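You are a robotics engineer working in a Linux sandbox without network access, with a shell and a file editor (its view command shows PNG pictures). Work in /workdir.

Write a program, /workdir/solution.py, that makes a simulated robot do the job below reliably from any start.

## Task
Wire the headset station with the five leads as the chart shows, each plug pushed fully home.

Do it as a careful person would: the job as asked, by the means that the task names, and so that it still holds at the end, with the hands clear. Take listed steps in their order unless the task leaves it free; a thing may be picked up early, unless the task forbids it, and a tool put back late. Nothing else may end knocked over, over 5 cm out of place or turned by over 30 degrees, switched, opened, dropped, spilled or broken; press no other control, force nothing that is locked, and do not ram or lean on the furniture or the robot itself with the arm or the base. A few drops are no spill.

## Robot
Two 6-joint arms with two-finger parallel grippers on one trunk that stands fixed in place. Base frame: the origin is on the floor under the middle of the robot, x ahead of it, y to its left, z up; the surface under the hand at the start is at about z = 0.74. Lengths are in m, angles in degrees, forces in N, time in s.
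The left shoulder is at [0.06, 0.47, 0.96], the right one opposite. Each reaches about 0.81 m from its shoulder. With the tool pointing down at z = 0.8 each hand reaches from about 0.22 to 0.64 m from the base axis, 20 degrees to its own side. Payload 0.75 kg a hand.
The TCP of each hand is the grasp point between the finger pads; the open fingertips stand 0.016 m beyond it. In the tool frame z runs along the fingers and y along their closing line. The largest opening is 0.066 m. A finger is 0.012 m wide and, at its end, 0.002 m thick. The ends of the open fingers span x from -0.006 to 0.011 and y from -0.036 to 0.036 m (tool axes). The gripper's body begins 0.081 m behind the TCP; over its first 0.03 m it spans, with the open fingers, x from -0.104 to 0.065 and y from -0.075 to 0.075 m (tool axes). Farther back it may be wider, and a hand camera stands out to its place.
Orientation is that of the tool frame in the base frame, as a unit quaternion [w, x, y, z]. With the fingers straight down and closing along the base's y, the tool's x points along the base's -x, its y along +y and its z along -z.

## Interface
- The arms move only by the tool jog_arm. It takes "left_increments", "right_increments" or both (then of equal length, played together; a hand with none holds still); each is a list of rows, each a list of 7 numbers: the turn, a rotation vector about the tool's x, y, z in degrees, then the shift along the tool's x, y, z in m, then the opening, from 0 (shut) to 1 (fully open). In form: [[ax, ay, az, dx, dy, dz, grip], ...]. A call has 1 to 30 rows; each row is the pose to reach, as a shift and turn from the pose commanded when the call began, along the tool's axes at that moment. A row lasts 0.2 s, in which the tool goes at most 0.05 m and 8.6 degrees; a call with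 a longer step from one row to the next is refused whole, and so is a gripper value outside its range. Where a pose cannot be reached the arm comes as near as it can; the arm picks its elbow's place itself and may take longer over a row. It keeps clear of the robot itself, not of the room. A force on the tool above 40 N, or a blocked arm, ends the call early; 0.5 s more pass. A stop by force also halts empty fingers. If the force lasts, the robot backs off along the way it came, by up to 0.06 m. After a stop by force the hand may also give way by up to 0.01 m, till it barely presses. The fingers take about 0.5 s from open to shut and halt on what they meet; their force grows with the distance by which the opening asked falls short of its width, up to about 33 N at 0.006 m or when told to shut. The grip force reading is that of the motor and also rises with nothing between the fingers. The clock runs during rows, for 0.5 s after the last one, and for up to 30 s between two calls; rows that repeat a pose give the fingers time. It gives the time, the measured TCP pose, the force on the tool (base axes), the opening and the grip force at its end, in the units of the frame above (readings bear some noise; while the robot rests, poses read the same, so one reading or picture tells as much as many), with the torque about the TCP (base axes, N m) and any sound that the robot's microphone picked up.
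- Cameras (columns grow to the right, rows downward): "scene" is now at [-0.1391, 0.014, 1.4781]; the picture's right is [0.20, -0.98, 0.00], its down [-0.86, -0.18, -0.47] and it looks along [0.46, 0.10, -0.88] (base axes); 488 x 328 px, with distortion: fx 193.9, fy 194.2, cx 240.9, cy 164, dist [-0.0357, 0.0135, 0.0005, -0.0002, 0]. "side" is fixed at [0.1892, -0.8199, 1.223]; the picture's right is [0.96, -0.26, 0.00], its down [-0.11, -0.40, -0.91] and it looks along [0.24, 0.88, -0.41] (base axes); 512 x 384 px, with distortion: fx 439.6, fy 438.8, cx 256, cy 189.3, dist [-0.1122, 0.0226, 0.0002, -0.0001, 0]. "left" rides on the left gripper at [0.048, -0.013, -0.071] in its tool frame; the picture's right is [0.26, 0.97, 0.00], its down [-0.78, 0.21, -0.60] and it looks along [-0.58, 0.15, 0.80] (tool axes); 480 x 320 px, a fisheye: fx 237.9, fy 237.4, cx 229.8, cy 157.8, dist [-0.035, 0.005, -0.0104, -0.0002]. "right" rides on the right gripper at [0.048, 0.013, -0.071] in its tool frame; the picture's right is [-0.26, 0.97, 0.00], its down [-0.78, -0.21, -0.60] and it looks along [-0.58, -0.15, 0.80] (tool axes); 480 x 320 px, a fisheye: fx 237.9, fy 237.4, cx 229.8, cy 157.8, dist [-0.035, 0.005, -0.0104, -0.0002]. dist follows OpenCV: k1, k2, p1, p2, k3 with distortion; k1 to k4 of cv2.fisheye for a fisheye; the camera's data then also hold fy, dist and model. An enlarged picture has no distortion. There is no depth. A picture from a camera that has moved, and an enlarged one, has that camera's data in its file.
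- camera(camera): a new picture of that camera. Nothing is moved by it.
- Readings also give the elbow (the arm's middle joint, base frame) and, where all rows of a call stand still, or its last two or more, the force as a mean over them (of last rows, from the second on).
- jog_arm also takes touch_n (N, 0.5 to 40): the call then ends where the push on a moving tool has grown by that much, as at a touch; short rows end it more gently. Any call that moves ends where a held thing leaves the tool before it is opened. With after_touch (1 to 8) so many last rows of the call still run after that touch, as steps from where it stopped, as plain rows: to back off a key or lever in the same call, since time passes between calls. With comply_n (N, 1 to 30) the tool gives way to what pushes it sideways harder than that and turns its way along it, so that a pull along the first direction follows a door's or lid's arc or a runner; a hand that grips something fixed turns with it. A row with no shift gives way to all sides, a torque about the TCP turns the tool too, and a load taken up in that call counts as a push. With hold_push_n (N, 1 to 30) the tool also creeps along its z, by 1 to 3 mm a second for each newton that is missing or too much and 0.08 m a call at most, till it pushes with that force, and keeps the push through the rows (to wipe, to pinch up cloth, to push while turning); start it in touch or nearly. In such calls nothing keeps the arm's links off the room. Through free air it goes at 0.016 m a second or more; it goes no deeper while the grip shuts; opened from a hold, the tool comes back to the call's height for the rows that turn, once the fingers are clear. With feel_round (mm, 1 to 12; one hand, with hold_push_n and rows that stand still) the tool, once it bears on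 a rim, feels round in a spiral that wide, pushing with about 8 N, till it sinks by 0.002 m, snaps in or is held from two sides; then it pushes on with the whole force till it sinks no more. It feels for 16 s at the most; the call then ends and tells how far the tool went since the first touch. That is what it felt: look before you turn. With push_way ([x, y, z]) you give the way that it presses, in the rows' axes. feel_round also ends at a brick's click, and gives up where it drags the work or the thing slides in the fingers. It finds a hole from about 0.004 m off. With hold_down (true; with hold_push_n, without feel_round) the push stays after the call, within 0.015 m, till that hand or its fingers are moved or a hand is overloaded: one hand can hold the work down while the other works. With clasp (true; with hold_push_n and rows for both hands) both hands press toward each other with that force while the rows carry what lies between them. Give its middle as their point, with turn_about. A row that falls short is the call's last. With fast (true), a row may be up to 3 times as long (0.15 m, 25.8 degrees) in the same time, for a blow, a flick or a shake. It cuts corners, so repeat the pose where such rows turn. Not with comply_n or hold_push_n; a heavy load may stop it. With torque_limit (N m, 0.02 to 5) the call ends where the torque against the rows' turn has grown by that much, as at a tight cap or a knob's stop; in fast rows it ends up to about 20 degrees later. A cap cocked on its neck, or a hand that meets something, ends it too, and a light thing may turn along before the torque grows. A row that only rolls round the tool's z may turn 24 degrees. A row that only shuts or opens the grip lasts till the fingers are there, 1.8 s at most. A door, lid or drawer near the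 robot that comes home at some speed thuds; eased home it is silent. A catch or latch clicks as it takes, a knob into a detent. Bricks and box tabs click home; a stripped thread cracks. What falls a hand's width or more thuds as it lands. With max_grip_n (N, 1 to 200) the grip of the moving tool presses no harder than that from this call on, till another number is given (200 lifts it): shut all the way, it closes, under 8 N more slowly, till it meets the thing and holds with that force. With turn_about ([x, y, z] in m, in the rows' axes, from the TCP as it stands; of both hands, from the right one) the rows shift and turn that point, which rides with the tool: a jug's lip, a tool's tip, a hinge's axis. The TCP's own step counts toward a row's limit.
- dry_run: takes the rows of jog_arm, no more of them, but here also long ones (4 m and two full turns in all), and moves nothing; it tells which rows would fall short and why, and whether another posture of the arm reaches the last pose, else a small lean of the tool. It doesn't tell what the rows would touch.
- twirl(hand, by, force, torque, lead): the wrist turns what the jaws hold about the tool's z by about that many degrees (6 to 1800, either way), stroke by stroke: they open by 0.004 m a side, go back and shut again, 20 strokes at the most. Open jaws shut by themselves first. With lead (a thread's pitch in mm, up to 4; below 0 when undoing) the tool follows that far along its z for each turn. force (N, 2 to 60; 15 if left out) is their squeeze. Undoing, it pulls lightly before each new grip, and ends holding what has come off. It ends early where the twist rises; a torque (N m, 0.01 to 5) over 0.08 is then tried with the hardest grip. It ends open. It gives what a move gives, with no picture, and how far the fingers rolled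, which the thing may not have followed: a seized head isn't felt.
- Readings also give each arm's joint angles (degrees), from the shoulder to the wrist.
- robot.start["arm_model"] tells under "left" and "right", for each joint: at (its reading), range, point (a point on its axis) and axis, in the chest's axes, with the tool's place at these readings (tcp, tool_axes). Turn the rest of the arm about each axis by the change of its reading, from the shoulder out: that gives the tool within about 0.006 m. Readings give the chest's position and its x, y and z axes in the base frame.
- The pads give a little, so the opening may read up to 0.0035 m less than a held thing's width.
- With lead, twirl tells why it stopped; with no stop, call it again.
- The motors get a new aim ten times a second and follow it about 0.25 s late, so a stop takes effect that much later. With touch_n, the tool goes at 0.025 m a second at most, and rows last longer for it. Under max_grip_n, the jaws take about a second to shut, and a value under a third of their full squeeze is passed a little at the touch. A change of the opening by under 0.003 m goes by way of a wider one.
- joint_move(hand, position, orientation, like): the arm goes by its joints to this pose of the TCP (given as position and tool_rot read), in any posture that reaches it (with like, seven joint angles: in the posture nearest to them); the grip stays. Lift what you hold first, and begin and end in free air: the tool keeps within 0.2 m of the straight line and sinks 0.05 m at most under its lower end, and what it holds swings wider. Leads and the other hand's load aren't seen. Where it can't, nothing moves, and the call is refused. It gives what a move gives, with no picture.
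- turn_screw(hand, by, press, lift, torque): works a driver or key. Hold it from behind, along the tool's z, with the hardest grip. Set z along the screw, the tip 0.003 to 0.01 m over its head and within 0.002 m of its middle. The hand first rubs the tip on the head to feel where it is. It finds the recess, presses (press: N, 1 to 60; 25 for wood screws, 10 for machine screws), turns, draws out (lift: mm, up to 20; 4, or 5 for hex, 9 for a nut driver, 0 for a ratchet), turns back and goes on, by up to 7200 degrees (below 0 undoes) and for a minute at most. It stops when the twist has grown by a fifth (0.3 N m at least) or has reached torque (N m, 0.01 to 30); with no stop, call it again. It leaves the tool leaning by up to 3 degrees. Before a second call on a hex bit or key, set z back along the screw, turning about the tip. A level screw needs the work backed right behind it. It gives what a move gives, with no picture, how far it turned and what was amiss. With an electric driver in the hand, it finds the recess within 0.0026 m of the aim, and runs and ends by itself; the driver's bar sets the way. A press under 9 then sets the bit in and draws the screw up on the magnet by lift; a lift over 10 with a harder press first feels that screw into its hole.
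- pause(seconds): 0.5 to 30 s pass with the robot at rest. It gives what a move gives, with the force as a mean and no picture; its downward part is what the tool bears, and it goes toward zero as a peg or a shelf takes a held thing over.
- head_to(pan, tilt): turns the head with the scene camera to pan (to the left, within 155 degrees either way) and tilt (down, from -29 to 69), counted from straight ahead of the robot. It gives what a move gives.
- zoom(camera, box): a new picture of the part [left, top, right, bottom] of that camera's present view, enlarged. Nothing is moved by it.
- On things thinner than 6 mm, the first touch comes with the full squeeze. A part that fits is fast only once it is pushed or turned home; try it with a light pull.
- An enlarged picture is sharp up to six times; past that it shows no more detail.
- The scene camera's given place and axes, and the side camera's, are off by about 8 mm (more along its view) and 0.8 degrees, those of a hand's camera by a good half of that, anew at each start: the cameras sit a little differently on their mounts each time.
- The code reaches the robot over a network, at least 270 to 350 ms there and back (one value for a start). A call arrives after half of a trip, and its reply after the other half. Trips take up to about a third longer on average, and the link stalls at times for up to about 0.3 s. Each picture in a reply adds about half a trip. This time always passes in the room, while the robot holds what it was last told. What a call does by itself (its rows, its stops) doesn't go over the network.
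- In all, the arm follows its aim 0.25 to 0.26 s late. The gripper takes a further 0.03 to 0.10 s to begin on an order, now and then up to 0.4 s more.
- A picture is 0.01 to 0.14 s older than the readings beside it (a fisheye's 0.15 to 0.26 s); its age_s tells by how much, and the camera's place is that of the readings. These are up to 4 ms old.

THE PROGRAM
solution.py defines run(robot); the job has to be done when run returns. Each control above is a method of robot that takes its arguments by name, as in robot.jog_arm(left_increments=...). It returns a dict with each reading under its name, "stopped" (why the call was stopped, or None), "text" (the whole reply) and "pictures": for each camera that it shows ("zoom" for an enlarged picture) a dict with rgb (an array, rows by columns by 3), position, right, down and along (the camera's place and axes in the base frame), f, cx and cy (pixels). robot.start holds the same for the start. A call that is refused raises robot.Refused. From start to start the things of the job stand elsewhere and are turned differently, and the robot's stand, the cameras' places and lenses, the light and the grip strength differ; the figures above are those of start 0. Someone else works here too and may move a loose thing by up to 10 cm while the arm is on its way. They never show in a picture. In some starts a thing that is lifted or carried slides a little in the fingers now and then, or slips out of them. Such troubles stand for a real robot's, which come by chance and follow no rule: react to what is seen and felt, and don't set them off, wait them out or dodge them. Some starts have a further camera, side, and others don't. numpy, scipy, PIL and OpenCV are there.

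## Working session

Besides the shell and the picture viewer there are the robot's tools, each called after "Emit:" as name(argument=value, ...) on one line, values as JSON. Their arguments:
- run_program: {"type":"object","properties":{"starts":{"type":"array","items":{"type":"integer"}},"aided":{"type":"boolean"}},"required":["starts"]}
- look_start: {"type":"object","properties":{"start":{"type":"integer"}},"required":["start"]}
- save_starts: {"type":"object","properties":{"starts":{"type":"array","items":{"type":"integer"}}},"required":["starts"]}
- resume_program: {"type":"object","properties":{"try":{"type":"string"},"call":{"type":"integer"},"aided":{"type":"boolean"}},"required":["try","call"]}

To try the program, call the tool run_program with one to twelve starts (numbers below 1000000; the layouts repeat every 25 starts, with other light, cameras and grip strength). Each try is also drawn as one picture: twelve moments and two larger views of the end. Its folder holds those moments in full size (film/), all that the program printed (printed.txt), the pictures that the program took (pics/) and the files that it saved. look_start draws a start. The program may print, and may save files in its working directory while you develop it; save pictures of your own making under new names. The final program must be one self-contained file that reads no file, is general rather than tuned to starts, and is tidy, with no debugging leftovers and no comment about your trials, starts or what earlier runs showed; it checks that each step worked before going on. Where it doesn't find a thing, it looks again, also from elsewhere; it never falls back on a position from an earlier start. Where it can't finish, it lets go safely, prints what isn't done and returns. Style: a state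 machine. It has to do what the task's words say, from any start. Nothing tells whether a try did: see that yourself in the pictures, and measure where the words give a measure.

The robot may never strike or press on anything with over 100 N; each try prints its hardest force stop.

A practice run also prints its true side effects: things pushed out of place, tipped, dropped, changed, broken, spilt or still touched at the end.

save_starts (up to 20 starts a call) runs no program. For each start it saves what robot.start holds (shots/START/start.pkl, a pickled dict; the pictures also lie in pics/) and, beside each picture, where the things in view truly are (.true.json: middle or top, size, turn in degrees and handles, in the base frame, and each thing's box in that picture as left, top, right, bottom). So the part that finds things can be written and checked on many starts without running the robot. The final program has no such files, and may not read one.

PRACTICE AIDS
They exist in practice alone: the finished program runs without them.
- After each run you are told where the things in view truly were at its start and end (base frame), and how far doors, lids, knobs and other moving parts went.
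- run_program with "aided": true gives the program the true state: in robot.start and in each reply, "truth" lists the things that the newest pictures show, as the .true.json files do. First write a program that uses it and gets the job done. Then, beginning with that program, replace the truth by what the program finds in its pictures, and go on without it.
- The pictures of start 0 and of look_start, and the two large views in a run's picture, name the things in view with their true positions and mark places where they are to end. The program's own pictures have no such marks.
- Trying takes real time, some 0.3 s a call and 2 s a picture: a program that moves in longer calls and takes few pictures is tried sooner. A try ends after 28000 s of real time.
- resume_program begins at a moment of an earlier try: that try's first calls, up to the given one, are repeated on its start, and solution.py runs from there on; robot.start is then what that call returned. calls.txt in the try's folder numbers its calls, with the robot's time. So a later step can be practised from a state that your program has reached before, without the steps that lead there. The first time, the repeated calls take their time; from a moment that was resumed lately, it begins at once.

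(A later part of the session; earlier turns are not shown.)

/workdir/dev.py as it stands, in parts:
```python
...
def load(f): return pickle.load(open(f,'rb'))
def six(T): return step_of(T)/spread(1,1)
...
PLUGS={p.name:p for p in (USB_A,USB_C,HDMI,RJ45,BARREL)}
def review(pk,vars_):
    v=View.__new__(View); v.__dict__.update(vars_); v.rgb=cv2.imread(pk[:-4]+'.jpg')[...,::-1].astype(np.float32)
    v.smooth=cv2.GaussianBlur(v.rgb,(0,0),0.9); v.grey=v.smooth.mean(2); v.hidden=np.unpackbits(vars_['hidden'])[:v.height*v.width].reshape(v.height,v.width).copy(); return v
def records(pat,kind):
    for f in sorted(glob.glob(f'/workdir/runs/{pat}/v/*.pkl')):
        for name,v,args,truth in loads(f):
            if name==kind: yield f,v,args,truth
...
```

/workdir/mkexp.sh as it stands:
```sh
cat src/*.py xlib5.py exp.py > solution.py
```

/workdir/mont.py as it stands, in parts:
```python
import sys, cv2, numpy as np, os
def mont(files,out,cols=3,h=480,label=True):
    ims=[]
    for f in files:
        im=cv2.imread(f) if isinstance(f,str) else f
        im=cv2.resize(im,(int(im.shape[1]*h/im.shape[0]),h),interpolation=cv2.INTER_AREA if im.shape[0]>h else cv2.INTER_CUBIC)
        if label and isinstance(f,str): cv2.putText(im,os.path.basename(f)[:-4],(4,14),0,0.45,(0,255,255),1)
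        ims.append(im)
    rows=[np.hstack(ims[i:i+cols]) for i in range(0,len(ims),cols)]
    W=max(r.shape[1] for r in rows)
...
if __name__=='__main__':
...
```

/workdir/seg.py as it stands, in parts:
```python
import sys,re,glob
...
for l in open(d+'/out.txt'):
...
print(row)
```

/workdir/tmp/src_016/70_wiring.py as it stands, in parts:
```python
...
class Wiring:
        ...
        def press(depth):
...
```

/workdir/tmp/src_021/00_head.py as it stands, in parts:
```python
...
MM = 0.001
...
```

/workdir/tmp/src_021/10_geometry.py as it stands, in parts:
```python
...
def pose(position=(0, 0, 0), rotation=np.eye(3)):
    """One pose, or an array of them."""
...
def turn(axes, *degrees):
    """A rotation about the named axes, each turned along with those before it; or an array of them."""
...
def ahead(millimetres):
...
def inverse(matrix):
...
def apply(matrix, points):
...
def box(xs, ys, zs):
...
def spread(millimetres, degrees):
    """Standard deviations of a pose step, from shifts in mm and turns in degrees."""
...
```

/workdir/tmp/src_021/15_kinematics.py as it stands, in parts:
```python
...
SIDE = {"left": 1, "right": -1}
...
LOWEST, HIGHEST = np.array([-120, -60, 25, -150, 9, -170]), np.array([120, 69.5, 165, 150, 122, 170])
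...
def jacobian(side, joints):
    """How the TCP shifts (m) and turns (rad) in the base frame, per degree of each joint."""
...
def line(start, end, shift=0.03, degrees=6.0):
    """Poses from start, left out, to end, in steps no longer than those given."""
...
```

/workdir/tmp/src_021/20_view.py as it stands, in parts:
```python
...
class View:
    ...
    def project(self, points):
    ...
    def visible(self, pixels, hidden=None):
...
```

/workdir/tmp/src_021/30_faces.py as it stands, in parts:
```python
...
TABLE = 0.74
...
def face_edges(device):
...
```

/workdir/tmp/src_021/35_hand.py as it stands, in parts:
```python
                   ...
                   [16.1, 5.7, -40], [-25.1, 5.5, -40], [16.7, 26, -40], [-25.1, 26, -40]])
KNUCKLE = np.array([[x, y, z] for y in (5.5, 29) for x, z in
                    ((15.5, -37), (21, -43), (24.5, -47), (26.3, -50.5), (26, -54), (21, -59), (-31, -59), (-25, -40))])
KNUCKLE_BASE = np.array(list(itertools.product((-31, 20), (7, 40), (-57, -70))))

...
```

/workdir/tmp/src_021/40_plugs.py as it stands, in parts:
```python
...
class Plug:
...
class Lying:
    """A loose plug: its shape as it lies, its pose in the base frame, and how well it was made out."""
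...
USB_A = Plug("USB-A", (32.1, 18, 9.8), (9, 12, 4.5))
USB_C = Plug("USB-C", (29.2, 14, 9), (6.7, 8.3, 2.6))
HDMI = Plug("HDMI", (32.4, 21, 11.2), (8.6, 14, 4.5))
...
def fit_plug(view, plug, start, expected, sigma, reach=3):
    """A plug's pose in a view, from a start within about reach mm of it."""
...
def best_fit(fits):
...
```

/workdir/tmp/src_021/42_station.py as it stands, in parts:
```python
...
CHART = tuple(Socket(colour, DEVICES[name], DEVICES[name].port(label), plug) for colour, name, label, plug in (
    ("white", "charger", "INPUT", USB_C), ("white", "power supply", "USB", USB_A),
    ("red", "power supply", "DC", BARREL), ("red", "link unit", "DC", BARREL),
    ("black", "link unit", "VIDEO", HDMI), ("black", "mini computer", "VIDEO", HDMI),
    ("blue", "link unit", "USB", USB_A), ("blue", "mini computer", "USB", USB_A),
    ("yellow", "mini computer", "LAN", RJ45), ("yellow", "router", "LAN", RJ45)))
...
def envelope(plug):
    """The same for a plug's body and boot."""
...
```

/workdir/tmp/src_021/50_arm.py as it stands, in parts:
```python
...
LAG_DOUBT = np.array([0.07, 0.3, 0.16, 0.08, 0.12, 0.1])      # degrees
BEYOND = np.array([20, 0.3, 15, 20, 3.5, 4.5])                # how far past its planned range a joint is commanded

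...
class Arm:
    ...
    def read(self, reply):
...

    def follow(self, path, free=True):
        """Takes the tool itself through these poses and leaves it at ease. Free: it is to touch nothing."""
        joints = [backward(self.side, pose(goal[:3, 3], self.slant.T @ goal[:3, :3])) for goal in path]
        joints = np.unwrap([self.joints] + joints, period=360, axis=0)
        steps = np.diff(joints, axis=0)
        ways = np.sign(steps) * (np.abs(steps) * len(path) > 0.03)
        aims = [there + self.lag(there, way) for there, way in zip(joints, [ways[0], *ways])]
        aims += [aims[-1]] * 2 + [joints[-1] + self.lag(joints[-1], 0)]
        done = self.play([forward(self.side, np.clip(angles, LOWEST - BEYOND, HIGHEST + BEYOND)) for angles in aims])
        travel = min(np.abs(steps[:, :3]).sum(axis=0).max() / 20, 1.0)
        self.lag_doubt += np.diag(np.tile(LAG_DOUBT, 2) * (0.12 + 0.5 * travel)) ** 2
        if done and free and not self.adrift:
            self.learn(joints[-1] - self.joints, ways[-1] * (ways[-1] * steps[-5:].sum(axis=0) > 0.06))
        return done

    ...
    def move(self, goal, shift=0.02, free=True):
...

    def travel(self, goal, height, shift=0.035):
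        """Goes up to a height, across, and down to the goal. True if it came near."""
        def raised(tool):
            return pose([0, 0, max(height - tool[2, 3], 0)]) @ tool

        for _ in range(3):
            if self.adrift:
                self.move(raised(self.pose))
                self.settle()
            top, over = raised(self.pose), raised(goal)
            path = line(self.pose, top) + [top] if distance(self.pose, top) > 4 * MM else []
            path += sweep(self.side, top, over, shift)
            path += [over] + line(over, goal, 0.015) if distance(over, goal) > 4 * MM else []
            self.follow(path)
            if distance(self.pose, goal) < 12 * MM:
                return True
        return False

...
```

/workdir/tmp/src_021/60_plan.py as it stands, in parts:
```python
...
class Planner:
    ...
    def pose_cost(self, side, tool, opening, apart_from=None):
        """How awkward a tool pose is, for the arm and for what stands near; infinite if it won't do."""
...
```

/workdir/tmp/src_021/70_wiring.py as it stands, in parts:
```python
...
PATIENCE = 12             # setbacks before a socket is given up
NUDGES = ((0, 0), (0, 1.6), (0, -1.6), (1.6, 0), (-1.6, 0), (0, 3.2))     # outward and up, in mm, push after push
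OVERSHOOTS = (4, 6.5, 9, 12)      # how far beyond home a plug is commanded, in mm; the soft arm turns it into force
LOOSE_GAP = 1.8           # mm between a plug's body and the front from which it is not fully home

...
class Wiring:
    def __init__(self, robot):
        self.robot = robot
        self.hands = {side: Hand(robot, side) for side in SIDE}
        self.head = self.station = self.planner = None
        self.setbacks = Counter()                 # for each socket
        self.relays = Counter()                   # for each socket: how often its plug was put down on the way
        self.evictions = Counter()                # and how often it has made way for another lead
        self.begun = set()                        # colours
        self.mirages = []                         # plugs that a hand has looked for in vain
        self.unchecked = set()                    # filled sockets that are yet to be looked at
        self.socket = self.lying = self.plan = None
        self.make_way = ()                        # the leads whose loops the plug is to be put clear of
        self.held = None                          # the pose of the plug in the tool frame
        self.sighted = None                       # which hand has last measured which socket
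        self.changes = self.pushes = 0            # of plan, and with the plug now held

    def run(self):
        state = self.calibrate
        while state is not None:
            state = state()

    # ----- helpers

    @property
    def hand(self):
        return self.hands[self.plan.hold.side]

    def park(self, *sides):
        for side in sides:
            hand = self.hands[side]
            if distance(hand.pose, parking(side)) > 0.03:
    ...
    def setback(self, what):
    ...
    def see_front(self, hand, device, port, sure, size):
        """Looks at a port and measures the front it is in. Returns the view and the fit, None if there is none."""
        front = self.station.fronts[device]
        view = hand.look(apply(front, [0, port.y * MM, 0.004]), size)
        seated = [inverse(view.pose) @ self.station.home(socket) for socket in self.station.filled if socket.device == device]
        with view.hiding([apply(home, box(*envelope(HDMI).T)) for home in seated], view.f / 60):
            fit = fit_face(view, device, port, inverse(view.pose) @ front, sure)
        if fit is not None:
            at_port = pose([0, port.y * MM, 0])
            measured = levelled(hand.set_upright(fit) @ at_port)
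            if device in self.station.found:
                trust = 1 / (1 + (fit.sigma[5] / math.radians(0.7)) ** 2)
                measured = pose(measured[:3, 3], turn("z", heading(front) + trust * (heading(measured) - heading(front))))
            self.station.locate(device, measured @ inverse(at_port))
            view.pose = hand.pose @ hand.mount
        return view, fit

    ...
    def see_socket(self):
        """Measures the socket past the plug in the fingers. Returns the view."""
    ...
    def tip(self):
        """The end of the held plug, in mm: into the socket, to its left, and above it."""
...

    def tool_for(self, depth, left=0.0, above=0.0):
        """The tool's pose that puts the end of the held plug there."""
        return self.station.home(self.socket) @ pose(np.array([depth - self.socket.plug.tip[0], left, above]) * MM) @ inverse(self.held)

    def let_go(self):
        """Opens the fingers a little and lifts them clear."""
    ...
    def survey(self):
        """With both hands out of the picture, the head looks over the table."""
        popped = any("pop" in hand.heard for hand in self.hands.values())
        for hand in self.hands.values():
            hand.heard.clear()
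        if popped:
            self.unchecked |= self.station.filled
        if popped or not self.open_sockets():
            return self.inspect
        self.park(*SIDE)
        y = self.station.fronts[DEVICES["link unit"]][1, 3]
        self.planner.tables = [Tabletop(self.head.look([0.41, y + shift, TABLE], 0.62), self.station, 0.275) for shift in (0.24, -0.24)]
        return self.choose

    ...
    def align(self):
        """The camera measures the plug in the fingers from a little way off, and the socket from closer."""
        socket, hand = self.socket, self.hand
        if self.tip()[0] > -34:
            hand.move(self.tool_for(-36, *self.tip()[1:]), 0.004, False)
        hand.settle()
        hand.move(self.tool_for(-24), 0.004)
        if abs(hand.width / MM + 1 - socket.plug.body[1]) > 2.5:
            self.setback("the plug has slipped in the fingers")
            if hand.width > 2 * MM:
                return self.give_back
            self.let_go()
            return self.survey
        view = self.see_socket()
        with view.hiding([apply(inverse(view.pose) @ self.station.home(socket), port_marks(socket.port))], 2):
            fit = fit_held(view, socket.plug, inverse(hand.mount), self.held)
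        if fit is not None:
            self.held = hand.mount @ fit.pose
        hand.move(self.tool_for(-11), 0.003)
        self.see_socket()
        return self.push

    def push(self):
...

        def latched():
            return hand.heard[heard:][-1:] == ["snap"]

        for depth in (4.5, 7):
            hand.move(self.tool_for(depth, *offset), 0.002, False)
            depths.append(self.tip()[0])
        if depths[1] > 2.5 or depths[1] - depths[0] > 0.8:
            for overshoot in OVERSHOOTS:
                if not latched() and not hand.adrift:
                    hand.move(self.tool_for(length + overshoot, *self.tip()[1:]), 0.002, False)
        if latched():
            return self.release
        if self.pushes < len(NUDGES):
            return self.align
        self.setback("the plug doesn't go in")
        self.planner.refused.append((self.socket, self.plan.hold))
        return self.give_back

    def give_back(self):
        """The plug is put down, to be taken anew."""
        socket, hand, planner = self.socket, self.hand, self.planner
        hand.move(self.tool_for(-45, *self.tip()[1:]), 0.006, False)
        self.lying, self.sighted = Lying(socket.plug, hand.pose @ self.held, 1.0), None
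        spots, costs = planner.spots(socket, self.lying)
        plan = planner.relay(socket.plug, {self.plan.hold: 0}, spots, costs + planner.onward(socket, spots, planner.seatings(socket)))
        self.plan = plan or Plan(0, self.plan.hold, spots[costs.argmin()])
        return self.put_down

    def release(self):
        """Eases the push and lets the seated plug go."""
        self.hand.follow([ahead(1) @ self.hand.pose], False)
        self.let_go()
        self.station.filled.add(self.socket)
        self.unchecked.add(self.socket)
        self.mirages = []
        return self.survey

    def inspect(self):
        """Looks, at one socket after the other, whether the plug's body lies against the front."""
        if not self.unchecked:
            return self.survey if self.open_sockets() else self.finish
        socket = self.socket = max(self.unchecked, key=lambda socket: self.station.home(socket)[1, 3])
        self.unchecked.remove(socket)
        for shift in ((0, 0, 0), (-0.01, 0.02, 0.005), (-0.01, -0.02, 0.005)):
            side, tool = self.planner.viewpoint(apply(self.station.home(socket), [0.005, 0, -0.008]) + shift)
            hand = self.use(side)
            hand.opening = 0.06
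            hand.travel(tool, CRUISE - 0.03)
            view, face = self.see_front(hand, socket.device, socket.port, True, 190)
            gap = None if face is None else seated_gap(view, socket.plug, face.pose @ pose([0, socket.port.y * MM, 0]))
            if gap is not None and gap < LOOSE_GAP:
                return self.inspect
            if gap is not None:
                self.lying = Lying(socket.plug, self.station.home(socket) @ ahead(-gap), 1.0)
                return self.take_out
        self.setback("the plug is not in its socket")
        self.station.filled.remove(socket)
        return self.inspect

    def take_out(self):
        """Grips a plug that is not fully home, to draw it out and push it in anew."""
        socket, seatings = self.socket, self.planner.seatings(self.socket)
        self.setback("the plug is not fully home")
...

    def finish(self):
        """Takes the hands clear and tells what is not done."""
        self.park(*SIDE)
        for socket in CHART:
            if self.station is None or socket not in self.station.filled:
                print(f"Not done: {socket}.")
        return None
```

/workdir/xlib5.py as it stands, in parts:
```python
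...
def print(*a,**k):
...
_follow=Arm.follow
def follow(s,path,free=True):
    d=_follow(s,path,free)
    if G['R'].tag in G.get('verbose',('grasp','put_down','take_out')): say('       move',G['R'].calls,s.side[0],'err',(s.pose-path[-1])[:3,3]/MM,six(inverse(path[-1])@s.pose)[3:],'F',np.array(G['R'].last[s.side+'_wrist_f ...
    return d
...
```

View /workdir/tmp/m.png

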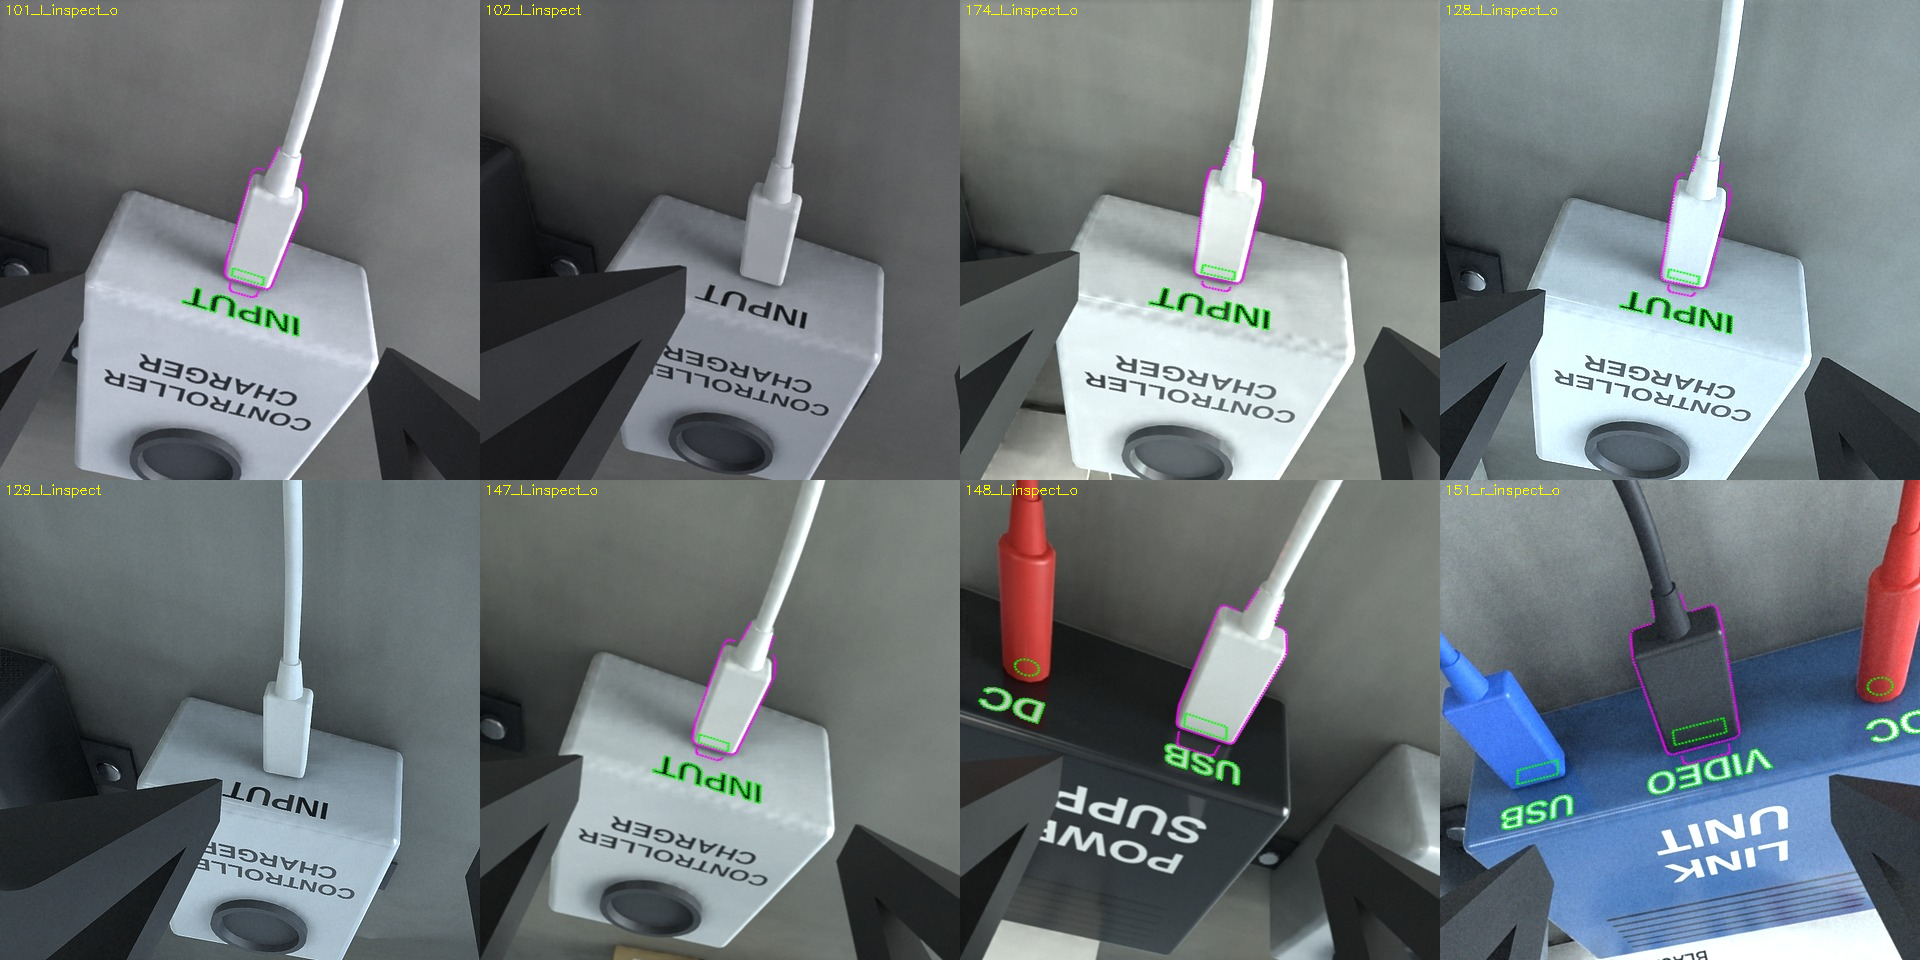

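```bash
cd /workdir && python3 - <<'EOF'
import json,glob,collections
import numpy as np
S=collections.defaultdict(set)
for f in sorted(glob.glob('shots/*/pics/*scene*.true.json'))[:25]:
    t=json.load(open(f)); t=t if isinstance(t,list) else t.get('things',t)
    for x in t:
        if 'plug' in x['name']: S[x['name']].add(tuple(x['size']))
for k,v in S.items(): print(k,sorted(v)[:8])
print(t[1])
EOF
grep -h -B12 "held.*USB-C" runs/021*/out.txt | grep -E "held|move" | awk '{print $1,$2,$3,$4,$5,$NF}' | head -30; grep -h "     gap " runs/021*/out.txt | awk '{printf "%s %s %s %s %.1f | ",$2,$3,$4,$5,$NF}'; cat silcal.py | head -60
```

```text
white plug [(0.014, 0.009, 0.044), (0.018, 0.01, 0.05)]
red plug [(0.012, 0.012, 0.048)]
black plug [(0.021, 0.011, 0.05)]
blue plug [(0.018, 0.01, 0.05)]
yellow plug [(0.014, 0.013, 0.05)]
{'name': 'white plug', 'centre': [0.422, 0.082, 0.744], 'size': [0.014, 0.009, 0.044], 'yaw': -64.0, 'tilt': 90, 'foot_top_z': [0.74, 0.749], 'box': [189, 138, 197, 147]}
move 59 l err [ 39.9
move 61 l err [0.2 20.9
move 62 l err [ 20.9
move 63 l err [ 20.9
held 22 USB-C 0.60 61 NO
move 186 l err [-1.3 39.9
move 188 l err [ 23.9
move 189 l err [ 23.9
move 190 l err [ 23.5
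held 54 USB-C 0.87 109 OK
move 59 l err [-0.5 40.0
move 61 l err [ 24.0
move 62 l err [ 24.0
move 63 l err [ 24.0
held 22 USB-C 0.93 96 OK
move 329 l err [-0.9 39.8
move 331 l err [ 23.7
move 332 l err [ 23.7
move 333 l err [ 23.7
held 82 USB-C 0.84 104 OK
147 USB-C 0.73 90 0.7 | 148 USB-A 0.97 156 -0.2 | 149 barrel 0.74 89 -0.4 | 150 barrel 0.97 121 -0.3 | 151 HDMI 0.87 145 -0.7 | 152 USB-A 0.95 144 -0.5 | 153 USB-A 0.95 146 -0.2 | 154 HDMI 0.82 144 -0.9 | 155 RJ45 0.94 140 0.8 | 156 RJ45 0.96 148 -0.2 | 101 USB-C 0.51 67 0.0 | 102 USB-C 0.37 43 0.0 | 103 USB-C 0.47 56 0.0 | 104 USB-A 0.96 156 0.2 | 105 barrel 0.78 97 -0.4 | 106 barrel 0.91 116 1.0 | 107 HDMI 0.93 161 -0.2 | 108 USB-A 0.95 143 -0.2 | 109 USB-A 0.92 141 0.8 | 110 HDMI 0.80 140 -0.8 | 111 RJ45 0.93 141 -0.0 | 112 RJ45 0.94 142 -0.7 | 174 USB-C 0.44 57 0.0 | 175 USB-C 0.45 52 0.0 | 176 USB-C 0.57 69 0.0 | 177 USB-A 0.95 148 -0.4 | 178 barrel 0.92 115 -0.4 | 179 barrel 0.97 117 -0.7 | 180 HDMI 0.74 130 0.0 | 181 USB-A 0.95 146 0.4 | 182 USB-A 0.95 145 1.6 | 183 HDMI 0.71 124 -0.2 | 184 RJ45 0.93 130 0.2 | 185 RJ45 0.94 136 -0.2 | 128 USB-C 0.50 61 0.0 | 129 USB-C 0.45 49 0.0 | 130 USB-C 0.52 60 0.0 | 131 USB-A 0.95 144 0.1 | 132 barrel 0.93 112 0.8 | 133 barrel 0.96 114 -0.3 | 134 HDMI 0.88 144 -0.9 | 135 USB-A 0.95 140 -0.7 | 136 USB-A 0.94 147 0.9 | 137 HDMI 0.73 130 -0.1 | 138 RJ45 0.93 134 0.2 | 139 RJ45 0.93 138 -0.6 | # generic multi-view silhouette calibration
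exec(open('/workdir/dev.py').read())
from scipy.optimize import least_squares
def samples(view,solids,blockers,spacing=3.0,extra=None,margin=2):
    out=[]
    for s,P in enumerate(solids):
        if blockers[s] is None: continue
        idx=view.hull(P); px=view.project(P)[idx]; nxt=np.roll(np.arange(len(idx)),-1)
        L=np.linalg.norm(px[nxt]-px,axis=1); ends=np.cumsum(L)
        if ends[-1]>20000: spacing=ends[-1]/6000
        marks=np.arange(spacing/2,ends[-1],spacing); k=np.searchsorted(ends,marks); t=1-(ends[k]-marks)/L[k]
        i,j=idx[k],idx[nxt[k]]
        t=t*P[i,2]/(t*P[i,2]+(1-t)*P[j,2])
        Q=P[i]*(1-t[:,None])+P[j]*t[:,None]
        hid=view.covered([solids[b] for b in blockers[s]],margin)|view.hidden
        if extra is not None: hid|=extra
        ok=view.visible(view.project(Q),hid)
        out.append((s,i[ok],j[ok],t[ok]))
    return out
def pts(solids,S): return np.vstack([solids[s][i]*(1-t[:,None])+solids[s][j]*t[:,None] for s,i,j,t in S])
def calibrate(p0,sig,scenes,reaches,verbose=True):
    # scenes: list of (view,image,fn(p)->solids,blockers,sign)
    p=p0.copy()
    for reach in reaches:
        obs=[]
        for view,image,fn,blk,sign in scenes:
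            so=fn(p); S=samples(view,so,blk); Q=pts(so,S)
            al=unit(np.vstack([so[s][j]-so[s][i] for s,i,j,t in S])); ac=np.vstack([np.tile(so[s].mean(0),(len(i),1)) for s,i,j,t in S])
            n3=np.cross(Q,al); n3*=np.sign((n3*(Q-ac)).sum(1))[:,None]
            sg=np.concatenate([np.full(len(i),sign[s]) for s,i,j,t in S])
            px,nm,off,con=seek_edges(view,image,np.eye(4),Edges(Q,al,unit(n3),sg,np.ones(len(Q))),reach)
            w=np.clip(con/(0.4*max(np.percentile(con,70),1)),0,1)
            obs.append((S,px+nm*off[:,None],nm,w))
        def res(p,split=False):
            r=[w*((tg-sc[0].project(pts(sc[2](p),S)))*nm).sum(1) for sc,(S,tg,nm,w) in zip(scenes,obs)]
            if split: return r
            r=np.concatenate(r); c=max(0.25*reach,0.5)
            return np.r_[np.sign(r)*c*np.sqrt(np.log1p((r/c)**2)),(p-p0)/sig]
        p=least_squares(res,p,x_scale=sig,max_nfev=8).x
        if verbose: print(reach,np.array([np.median(np.abs(r)) for r in res(p,True)]))
    return p,obs
def show(scenes,p,obs,out,cols=4,k=1,gain=1.6):
    ims=[]
    for (view,image,fn,blk,sign),(S,tg,nm,w) in zip(scenes,obs):
        im=cv2.resize(bgr(view,gain),None,fx=k,fy=k,interpolation=cv2.INTER_CUBIC); draw(im,view,pts(fn(p),S),(0,255,0),k); ims.append(im)
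    mont(ims,out,cols,480*k)
```

```bash
cd /workdir && cat > tmp/gapcal.py <<'EOF'
import sys; sys.path.insert(0,'/workdir')
from dev import *
recs=[(review(f,v),PLUGS[a[0]],a[1],f) for f,v,a,t in records('021*','gap')]
C=[r for r in recs if r[1].name=='USB-C']
for body in [(29.2,14,9),(28,13.5,8.6),(28,13.6,9),(27,13.5,8.6),(28,13,8.6),(28,13.5,8)]:
  for sc in (1.0,1.015,1.03):
    P=Plug('USB-C',body,(7,8.3,2.6)); out=[]
    for view,_,home,f in C:
        # rescale about the label
        lab=apply(home,[0,0,0.0148]); h=pose(lab*sc-home[:3,:3]@[0,0,0.0148*sc],home[:3,:3])
        fit=best_fit(fit_plug(view,P,s,s,spread([5,.3,.3],2),2) for s in (h,h@ahead(-3)))
        out.append([fit.share,*six(inverse(h)@fit.pose)])
    out=np.array(out); print(body,sc,'share %.2f min %.2f'%(out[:,0].mean(),out[:,0].min()),'mean',out[:,1:].mean(0),'sd',out[:,1].std().round(2))
EOF
python3 tmp/gapcal.py
```

```text
(29.2, 14, 9) 1.0 share 0.50 min 0.37 mean [-0.34  0.   -0.03  0.08 -0.02  1.71] sd 0.24
(29.2, 14, 9) 1.015 share 0.75 min 0.52 mean [-0.16 -0.1  -0.23  0.15  0.53  1.87] sd 0.25
(29.2, 14, 9) 1.03 share 0.93 min 0.87 mean [-0.02 -0.12 -0.34 -0.18  0.91  2.04] sd 0.27
(28, 13.5, 8.6) 1.0 share 0.93 min 0.87 mean [-0.2  -0.15 -0.01 -0.27 -0.17  1.95] sd 0.29
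(28, 13.5, 8.6) 1.015 share 0.90 min 0.78 mean [-0.41 -0.11  0.28 -0.2  -1.05  1.96] sd 0.32
(28, 13.5, 8.6) 1.03 share 0.61 min 0.48 mean [-0.16 -0.    0.05 -0.04 -0.27  1.66] sd 0.35
(28, 13.6, 9) 1.0 share 0.93 min 0.88 mean [-0.18 -0.14 -0.25 -0.11  0.59  1.98] sd 0.28
(28, 13.6, 9) 1.015 share 0.93 min 0.87 mean [-0.5  -0.17  0.19 -0.23 -0.79  1.91] sd 0.3
(28, 13.6, 9) 1.03 share 0.76 min 0.57 mean [-0.48 -0.1   0.21 -0.04 -0.81  1.78] sd 0.35
(27, 13.5, 8.6) 1.0 share 0.88 min 0.82 mean [-0.36 -0.17  0.17 -0.23 -0.75  1.87] sd 0.3
(27, 13.5, 8.6) 1.015 share 0.74 min 0.58 mean [-0.23 -0.14  0.1  -0.16 -0.43  1.65] sd 0.3
(27, 13.5, 8.6) 1.03 share 0.58 min 0.48 mean [-0.77 -0.03 -0.01 -0.03 -0.01  1.51] sd 1.1
(28, 13, 8.6) 1.0 share 0.66 min 0.56 mean [-0.3   0.13  0.1   0.08 -0.43  2.27] sd 0.31
(28, 13, 8.6) 1.015 share 0.57 min 0.48 mean [-0.28  0.19  0.11  0.05 -0.43  2.03] sd 0.39
(28, 13, 8.6) 1.03 share 0.52 min 0.48 mean [-0.15  0.21  0.03 -0.03 -0.16  1.52] sd 0.36
(28, 13.5, 8) 1.0 share 0.91 min 0.87 mean [-0.03 -0.11  0.1  -0.2  -0.45  1.99] sd 0.3
(28, 13.5, 8) 1.015 share 0.74 min 0.54 mean [-0.04 -0.03  0.17 -0.04 -0.61  1.95] sd 0.32
(28, 13.5, 8) 1.03 share 0.56 min 0.47 mean [ 0.14  0.04  0.02 -0.05 -0.13  1.54] sd 0.35
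```

```bash
cd /workdir && python3 - <<'EOF'
import re
def sub(f,a,b):
    s=open(f).read(); assert s.count(a)==1,(f,a,s.count(a)); open(f,'w').write(s.replace(a,b))
sub('src/35_hand.py','for y in (5.5, 29) for x, z in','for y in (8.2, 29) for x, z in')
sub('src/35_hand.py','(-31, 20), (7, 40), (-57, -70)','(-31, 20), (9, 40), (-57, -70)')
sub('src/40_plugs.py','Plug("USB-C", (29.2, 14, 9), (6.7, 8.3, 2.6))','Plug("USB-C", (28, 13.6, 8.8), (7, 8.3, 2.6))')
sub('src/50_arm.py','''BEYOND = ''','''STIFFNESS = np.array([165, 250, 400, 42, 170, 10])            # N m per radian
BEYOND = ''')
sub('src/50_arm.py','''    def follow(self, path, free=True):
        """Takes the tool itself through these poses and leaves it at ease. Free: it is to touch nothing."""''','''    def follow(self, path, free=True, bend=0.0):
        """Takes the tool itself through these poses. Free: it is to touch nothing. Bend: added to the joints' aims."""''')
sub('src/50_arm.py','''np.clip(angles, LOWEST - BEYOND, HIGHEST + BEYOND)) for angles in aims])''','''np.clip(angles + bend, LOWEST - BEYOND, HIGHEST + BEYOND)) for angles in aims])''')
sub('src/50_arm.py','''    def travel(self, goal''','''    def press(self, goal, frame, newtons):
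        """Takes the tool toward the goal, with the joints bent so that it pushes along a frame's x axis alone."""
        force = newtons * frame[:3, 0]
        load = np.concatenate([force, np.cross((frame - self.pose)[:3, 3], force)])
        torques = np.degrees(jacobian(self.side, self.joints)).T @ load
        return self.follow(line(self.pose, goal, 0.002), False, np.degrees(torques / STIFFNESS))

    def travel(self, goal''')
W='src/70_wiring.py'
sub(W,'''OVERSHOOTS = (4, 6.5, 9, 12)      # how far beyond home a plug is commanded, in mm; the soft arm turns it into force
''','''FORCES = (8, 13, 18, 23, 28)      # N, one after the other till the plug snaps home
''')
sub(W,'''NUDGES = ((0, 0), (0, 1.6), (0, -1.6), (1.6, 0), (-1.6, 0), (0, 3.2)) ''','''MOST_FAULTS = 6           # refused calls and the like, before the job is given up
NUDGES = ((0, 0), (0, 1.2), (1.6, 0), (0, -1.6), (-1.6, 0)) ''')
sub(W,'''        self.socket = self.lying''','''        self.doubted = set()                      # those of them whose plug may have been heard to come loose
        self.socket = self.lying''')
sub(W,'''        self.changes = self.pushes = 0            # of plan, and with the plug now held

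    def run(self):
        state = self.calibrate
        while state is not None:
            state = state()
''','''        self.changes = self.pushes = 0            # of plan, and with the plug now held
        self.faults = 0

    def run(self):
        state = self.calibrate
        while state is not None and self.faults < MOST_FAULTS + 2:
            try:
                state = state()
            except (self.robot.Refused, ValueError, cv2.error) as fault:
                print(f"Fault in state {state.__name__}: {fault}")
                self.faults += 1
                state = self.recover
        for socket in CHART:
            if self.station is None or socket not in self.station.filled:
                print(f"Not done: {socket}.")
''')
sub(W,'''    def tool_for(self, depth''','''    def workable(self, held):
        """The plug's pose in the fingers, swivelled by as little as the arm needs to bring it home; or None."""
        socket, end = self.socket, ahead(self.socket.plug.tip[0])
        for pitch in (0, -2, 2, -4, 4):
            option = held @ end @ pose(rotation=turn("y", pitch)) @ inverse(end)
            tool = self.station.home(socket) @ ahead(1) @ inverse(option)
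            if self.planner.pose_cost(self.hand.side, tool, socket.plug.body[1] + 10, socket) < math.inf:
                return option
        return None

    def draw_back(self, depth):
        """Takes the held plug straight back, till its end is no deeper than that."""
        excess = self.tip()[0] - depth
        if excess > 2:
            self.hand.move(pose(-excess * MM * self.station.home(self.socket)[:3, 0]) @ self.hand.pose, 0.004, False)

    def tool_for(self, depth''')
sub(W,'''        if self.tip()[0] > -34:
            hand.move(self.tool_for(-36, *self.tip()[1:]), 0.004, False)
''','''        self.draw_back(-36)
''')
sub(W,'''        if fit is not None:
            self.held = hand.mount @ fit.pose
        hand.move(self.tool_for(-11), 0.003)
        self.see_socket()
''','''        held = self.workable(self.held if fit is None else hand.mount @ fit.pose)
        if held is None or fit is None and self.pushes > 0:
            self.setback("the plug has swivelled in the fingers")
            return self.give_back
        self.held = held
        marks = apply(self.station.fronts[socket.device], face_edges(socket.device).points)

        def in_sight(left):
            return view.visible(view.project(apply(inverse(self.tool_for(-11, left) @ hand.mount), marks))).sum()

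        hand.move(self.tool_for(-11, max((0, 4, -4, 8, -8), key=lambda left: min(in_sight(left), 90))), 0.003)
        self.see_socket()
''')
sub(W,'''            for overshoot in OVERSHOOTS:
                if not latched() and not hand.adrift:
                    hand.move(self.tool_for(length + overshoot, *self.tip()[1:]), 0.002, False)
''','''            entry = self.tip()[1:]
            for newtons in FORCES:
                drift = self.tip()[1:] - entry
                if not latched() and not hand.adrift and np.linalg.norm(drift) < 4:
                    hand.press(self.tool_for(length, *(entry - drift)), self.station.home(self.socket), newtons)
''')
sub(W,'''        hand.move(self.tool_for(-45, *self.tip()[1:]), 0.006, False)
''','''        self.draw_back(-45)
''')
sub(W,'''            self.unchecked |= self.station.filled
''','''            self.unchecked |= self.station.filled
            self.doubted |= self.station.filled
''')
sub(W,'''        self.unchecked.remove(socket)
        for shift''','''        self.unchecked.remove(socket)
        gaps = []
        for shift''')
sub(W,'''            if gap is not None and gap < LOOSE_GAP:
                return self.inspect
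            if gap is not None:
                self.lying = Lying(socket.plug, self.station.home(socket) @ ahead(-gap), 1.0)
                return self.take_out
        self.setback("the plug is not in its socket")
        self.station.filled.remove(socket)
        return self.inspect
''','''            if gap is not None and gap < LOOSE_GAP:
                self.doubted.discard(socket)
                return self.inspect
            gaps += [] if gap is None else [gap]
        if gaps:
            self.lying = Lying(socket.plug, self.station.home(socket) @ ahead(-np.median(gaps)), 1.0)
            return self.take_out
        if socket in self.doubted:
            self.setback("the plug is not in its socket")
            self.station.filled.remove(socket)
        return self.inspect
''')
sub(W,'''        self.unchecked.add(self.socket)
''','''        self.unchecked.add(self.socket)
        self.doubted.discard(self.socket)
''')
sub(W,'''    def finish(self):
        """Takes the hands clear and tells what is not done."""
        self.park(*SIDE)
        for socket in CHART:
            if self.station is None or socket not in self.station.filled:
                print(f"Not done: {socket}.")
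        return None
''','''    def recover(self):
        """After a fault, what is held is set down where it is, and the work is taken up afresh."""
        if self.held is not None:
            self.draw_back(-45)
            lowest = apply(self.hand.pose @ self.held, box(*envelope(self.socket.plug).T))[:, 2].min()
            self.hand.move(pose([0, 0, TABLE + 2 * MM - lowest]) @ self.hand.pose, 0.004, False)
            self.let_go()
        if self.faults >= MOST_FAULTS:
            return self.finish
        return self.survey if self.station is not None and self.station.found else self.calibrate

    def finish(self):
        """Takes the hands clear."""
        self.park(*SIDE)
        return None
''')
sub('xlib5.py','''def follow(s,path,free=True):
    d=_follow(s,path,free)''','''def follow(s,path,free=True,bend=0.0):
    d=_follow(s,path,free,bend)''')
EOF
python3 seg.py 021_start5 600 640; python3 summ.py 021_start0 021_start5 -b
```

```text
[600] release
[603] survey
[606] choose
 loose blue USB-A(324 -2 102 0.96)
 order ('blue',)
[606] sight_socket blue lead, link unit USB Hold(side='right', tilt=27, back=0.55) cost 0.73 spot None lying [320.4 13.5 744.9] 102
 face 144 link unit USB 1.00 321 d [-1.9 7.1 4.9 0.6 0.3 -0.8]
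[608] sight_plug
 lying 145 OK USB-A 0.85 [322.8 31. 736.1 0. 0. 100.1] true blue plug d[-0.4 9.2 -9.9] yaw -1 tilt 86 | USB-A:0.91>0.85 USB-A*:0.70>0.43
[610] grasp blue lead, link unit USB Hold(side='right', tilt=27, back=0.55) cost 0.17 spot None lying [322.8 31. 736.1] 100
 move 611 r err [-0.9 2.2 -0.7] [0.1 -0.1 -0.5] F [4.8 8.4 -1.5] w 44.0
 lying 146 NO USB-A 0.85 [322.8 31. 736.1 0. 0. 100.1] true blue plug d[-0.4 9.2 -9.9] yaw -1 tilt 86 | USB-A:0.85>0.25 USB-A:0.56>0.32
!! blue lead, link unit USB: the plug is no longer to be seen
 move 614 r err [0. -1.5 -1.2] [0.2 0.1 0.] F [-1.6 -0.8 -1.6] w 52.9
[614] survey
[617] choose
 loose blue USB-A(324 -3 102 0.96)
 order ('blue',)
[617] sight_socket blue lead, link unit USB Hold(side='right', tilt=39, back=0.36) cost 1.22 spot None lying [321.1 12.2 744.9] 102
[617] sight_plug
 lying 149 OK USB-A 0.96 [324.1 28.7 740. 0. 0. 100.3] true blue plug d[1. 6.9 -6.] yaw -1 tilt 86 | USB-A:0.96>0.96 USB-A*:0.72>0.42
[619] grasp blue lead, link unit USB Hold(side='right', tilt=39, back=0.36) cost 0.61 spot None lying [324.1 28.7 740.] 100
 move 620 r err [-2.4 -2.1 -3.7] [-0.5 0.4 0.1] F [-2.3 -2.8 -0.7] w 44.0
 lying 150 NO USB-A 0.96 [324.1 28.7 740. 0. 0. 100.3] true blue plug d[1. 6.9 -6.] yaw -1 tilt 86 | USB-A:0.96>0.26
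!! blue lead, link unit USB: the plug is no longer to be seen
 move 623 r err [-0.6 1.7 0.5] [0.3 -0.2 -0.3] F [3.2 4.5 -1.6] w 52.9
[623] survey
[626] choose
 loose blue USB-A(324 -3 102 0.96)
 order ('blue',)
[626] sight_socket blue lead, link unit USB Hold(side='right', tilt=15, back=0.75) cost 1.38 spot None lying [321.1 12.2 744.9] 102
[626] sight_plug
 lying 153 OK USB-A 0.84 [321. 31.1 735.9 0. 0. 100.4] true blue plug d[-2.1 9.3 -10.1] yaw -1 tilt 86 | USB-A:0.91>0.84 USB-A*:0.38>0.00 USB-A*:0.72>0.46
[628] grasp blue lead, link unit USB Hold(side='right', tilt=15, back=0.75) cost 0.60 spot None lying [321. 31.1 735.9] 100
 move 629 r err [0.6 0.7 3.9] [0.2 -0.2 0.2] F [3.1 4.6 -0.9] w 44.0
 lying 154 OK USB-A 0.80 [320.8 27.5 743.7 0. 0. 100.8] true blue plug d[-2.2 5.7 -2.3] yaw -0 tilt 86 | USB-A:0.84>0.78 USB-A:0.83>0.80
 gaps [[14.0, 0.06], [14.0, 0.01]]
 move 631 r err [-0.2 1.4 -1.7] [-0.1 -0. -0.] F [6.6 11. -3.2] w 28.1
 move 632 r err [-1. -0.9 1.3] [0.1 0.1 -0.3] F [2.1 2.5 -1.7] w 28.1
 move 633 r err [-1.3 -1.2 1.3] [-0.1 0. -0.2] F [-5.7 -8.3 -0.7] w 28.1
 face 155 link unit USB 1.00 320 d [-0.5 -2.5 -1.6 -0.1 0. -0.1]
 held 155 USB-A 1.00 125 d [-0.2 -0.2 -0.5 -0.2 6.1 -0.5] OK
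 face 156 link unit USB 0.97 248 d [-0.2 1.5 0.8 0.1 0.1 -0.1]
 [-2.9 -2.8 1.1]F(-7 -12 -0) [-3.4 -0.9 1.9]F(-8 -11 0) [2. -0.7 -0.4]F(-9 -12 -2) [3.6 -0.1 -0.5]F(6 11 2) [5.5 0.6 -2.5]F(-16 -18 -1) [6.9 0.6 -7.1]F(2 10 3) [8.5 1. -10.6]F(-6 -1 5)
== runs/021_start0
58: white charger INPUT l 18 0.55 2.17 lying [442 61 740] 24 | x p OK
85: white psu USB l 18 0.75 0.11 lying [363 58 742] -86 | p OK
 !! black mini computer VIDEO: no such plug where it seemed to lie
173: yellow mini LAN r 18 0.55 0.50 lying [ 415 -172 745] 71 | p OK
 !! black mini computer VIDEO: no such plug where it seemed to lie
219: black link VIDEO l 42 0.55 1.16 lying [532 123 742 ] -7 | p STOP p p STOP p STOP p STOP p
 !! black link unit VIDEO: the plug doesn't go in give_back down
403: red link DC l 33 0.55 0.65 lying [365 2 745] -113 | p STOP p STOP p p x p x p
 !! red link unit DC: the plug doesn't go in give_back down
577: blue link USB r 27 0.55 0.73 lying [344 -24 742] 117 | p OK g#147:0.73:0.7 g#148:0.97:-0.2 g#149:0.74:-0.4 g#150:0.97:-0.3 g#151:0.87:-0.7 g#152:0.95:-0.5 g#153:0.95:-0.2 g#154:0.82:-0.9 g#155:0.94:0.8 g#156:0.96:-0.2
END 624 1507.1 1153.8027119636536
== runs/021_start5
244: black mini VIDEO r 21 0.75 0.59 lying [384 -68 745] -46 | p p p OK
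306: red psu DC l 21 0.55 0.15 lying [332 41 747] 51 | p p STOP p STOP p p p
 !! red power supply DC: the plug doesn't go in give_back down
410: red link DC l 21 0.75 0.73 lying [340 77 745 ] -104 | p p p STOP p p STOP p
 !! red link unit DC: the plug doesn't go in give_back down
510: red link DC l 12 0.75 1.00 lying [424 62 747] -48 | p p OK
567: blue mini USB r 18 0.75 0.74 lying [395 -61 745] -45 | p p OK
610: blue link USB r 27 0.55 0.17 lying [322 31 736] 100 |
 !! blue link unit USB: the plug is no longer to be seen
619: blue link USB r 39 0.36 0.61 lying [324 28 740 ] 100 |
 !! blue link unit USB: the plug is no longer to be seen
628: blue link USB r 15 0.75 0.60 lying [321 31 735] 100 | p p STOP p p REACH p p
 !! blue link unit USB: the plug doesn't go in give_back down
745: blue link USB r 24 0.55 0.04 lying [426 -2 742] 47 | p STOP OK g#174:0.44:None g#175:0.45:None g#176:0.57:None
 !! white charger INPUT: the plug is not in its socket g#177:0.95:-0.4 g#178:0.92:-0.4 g#179:0.97:-0.7 g#180:0.74:0.0 g#181:0.95:0.4 g#182:0.95:1.6 g#183:0.71:-0.2 g#184:0.93:0.2 g#185:0.94:-0.2
 !! white charger INPUT: no such plug where it seemed to lie
 !! white charger INPUT: no such plug where it seemed to lie
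 !! white charger INPUT: no such plug where it seemed to lie search
 !! white charger INPUT: no plug to be had in the views so far
 !! white charger INPUT: no such plug where it seemed to lie
END 831 2142.9 1625.9961521625519
```

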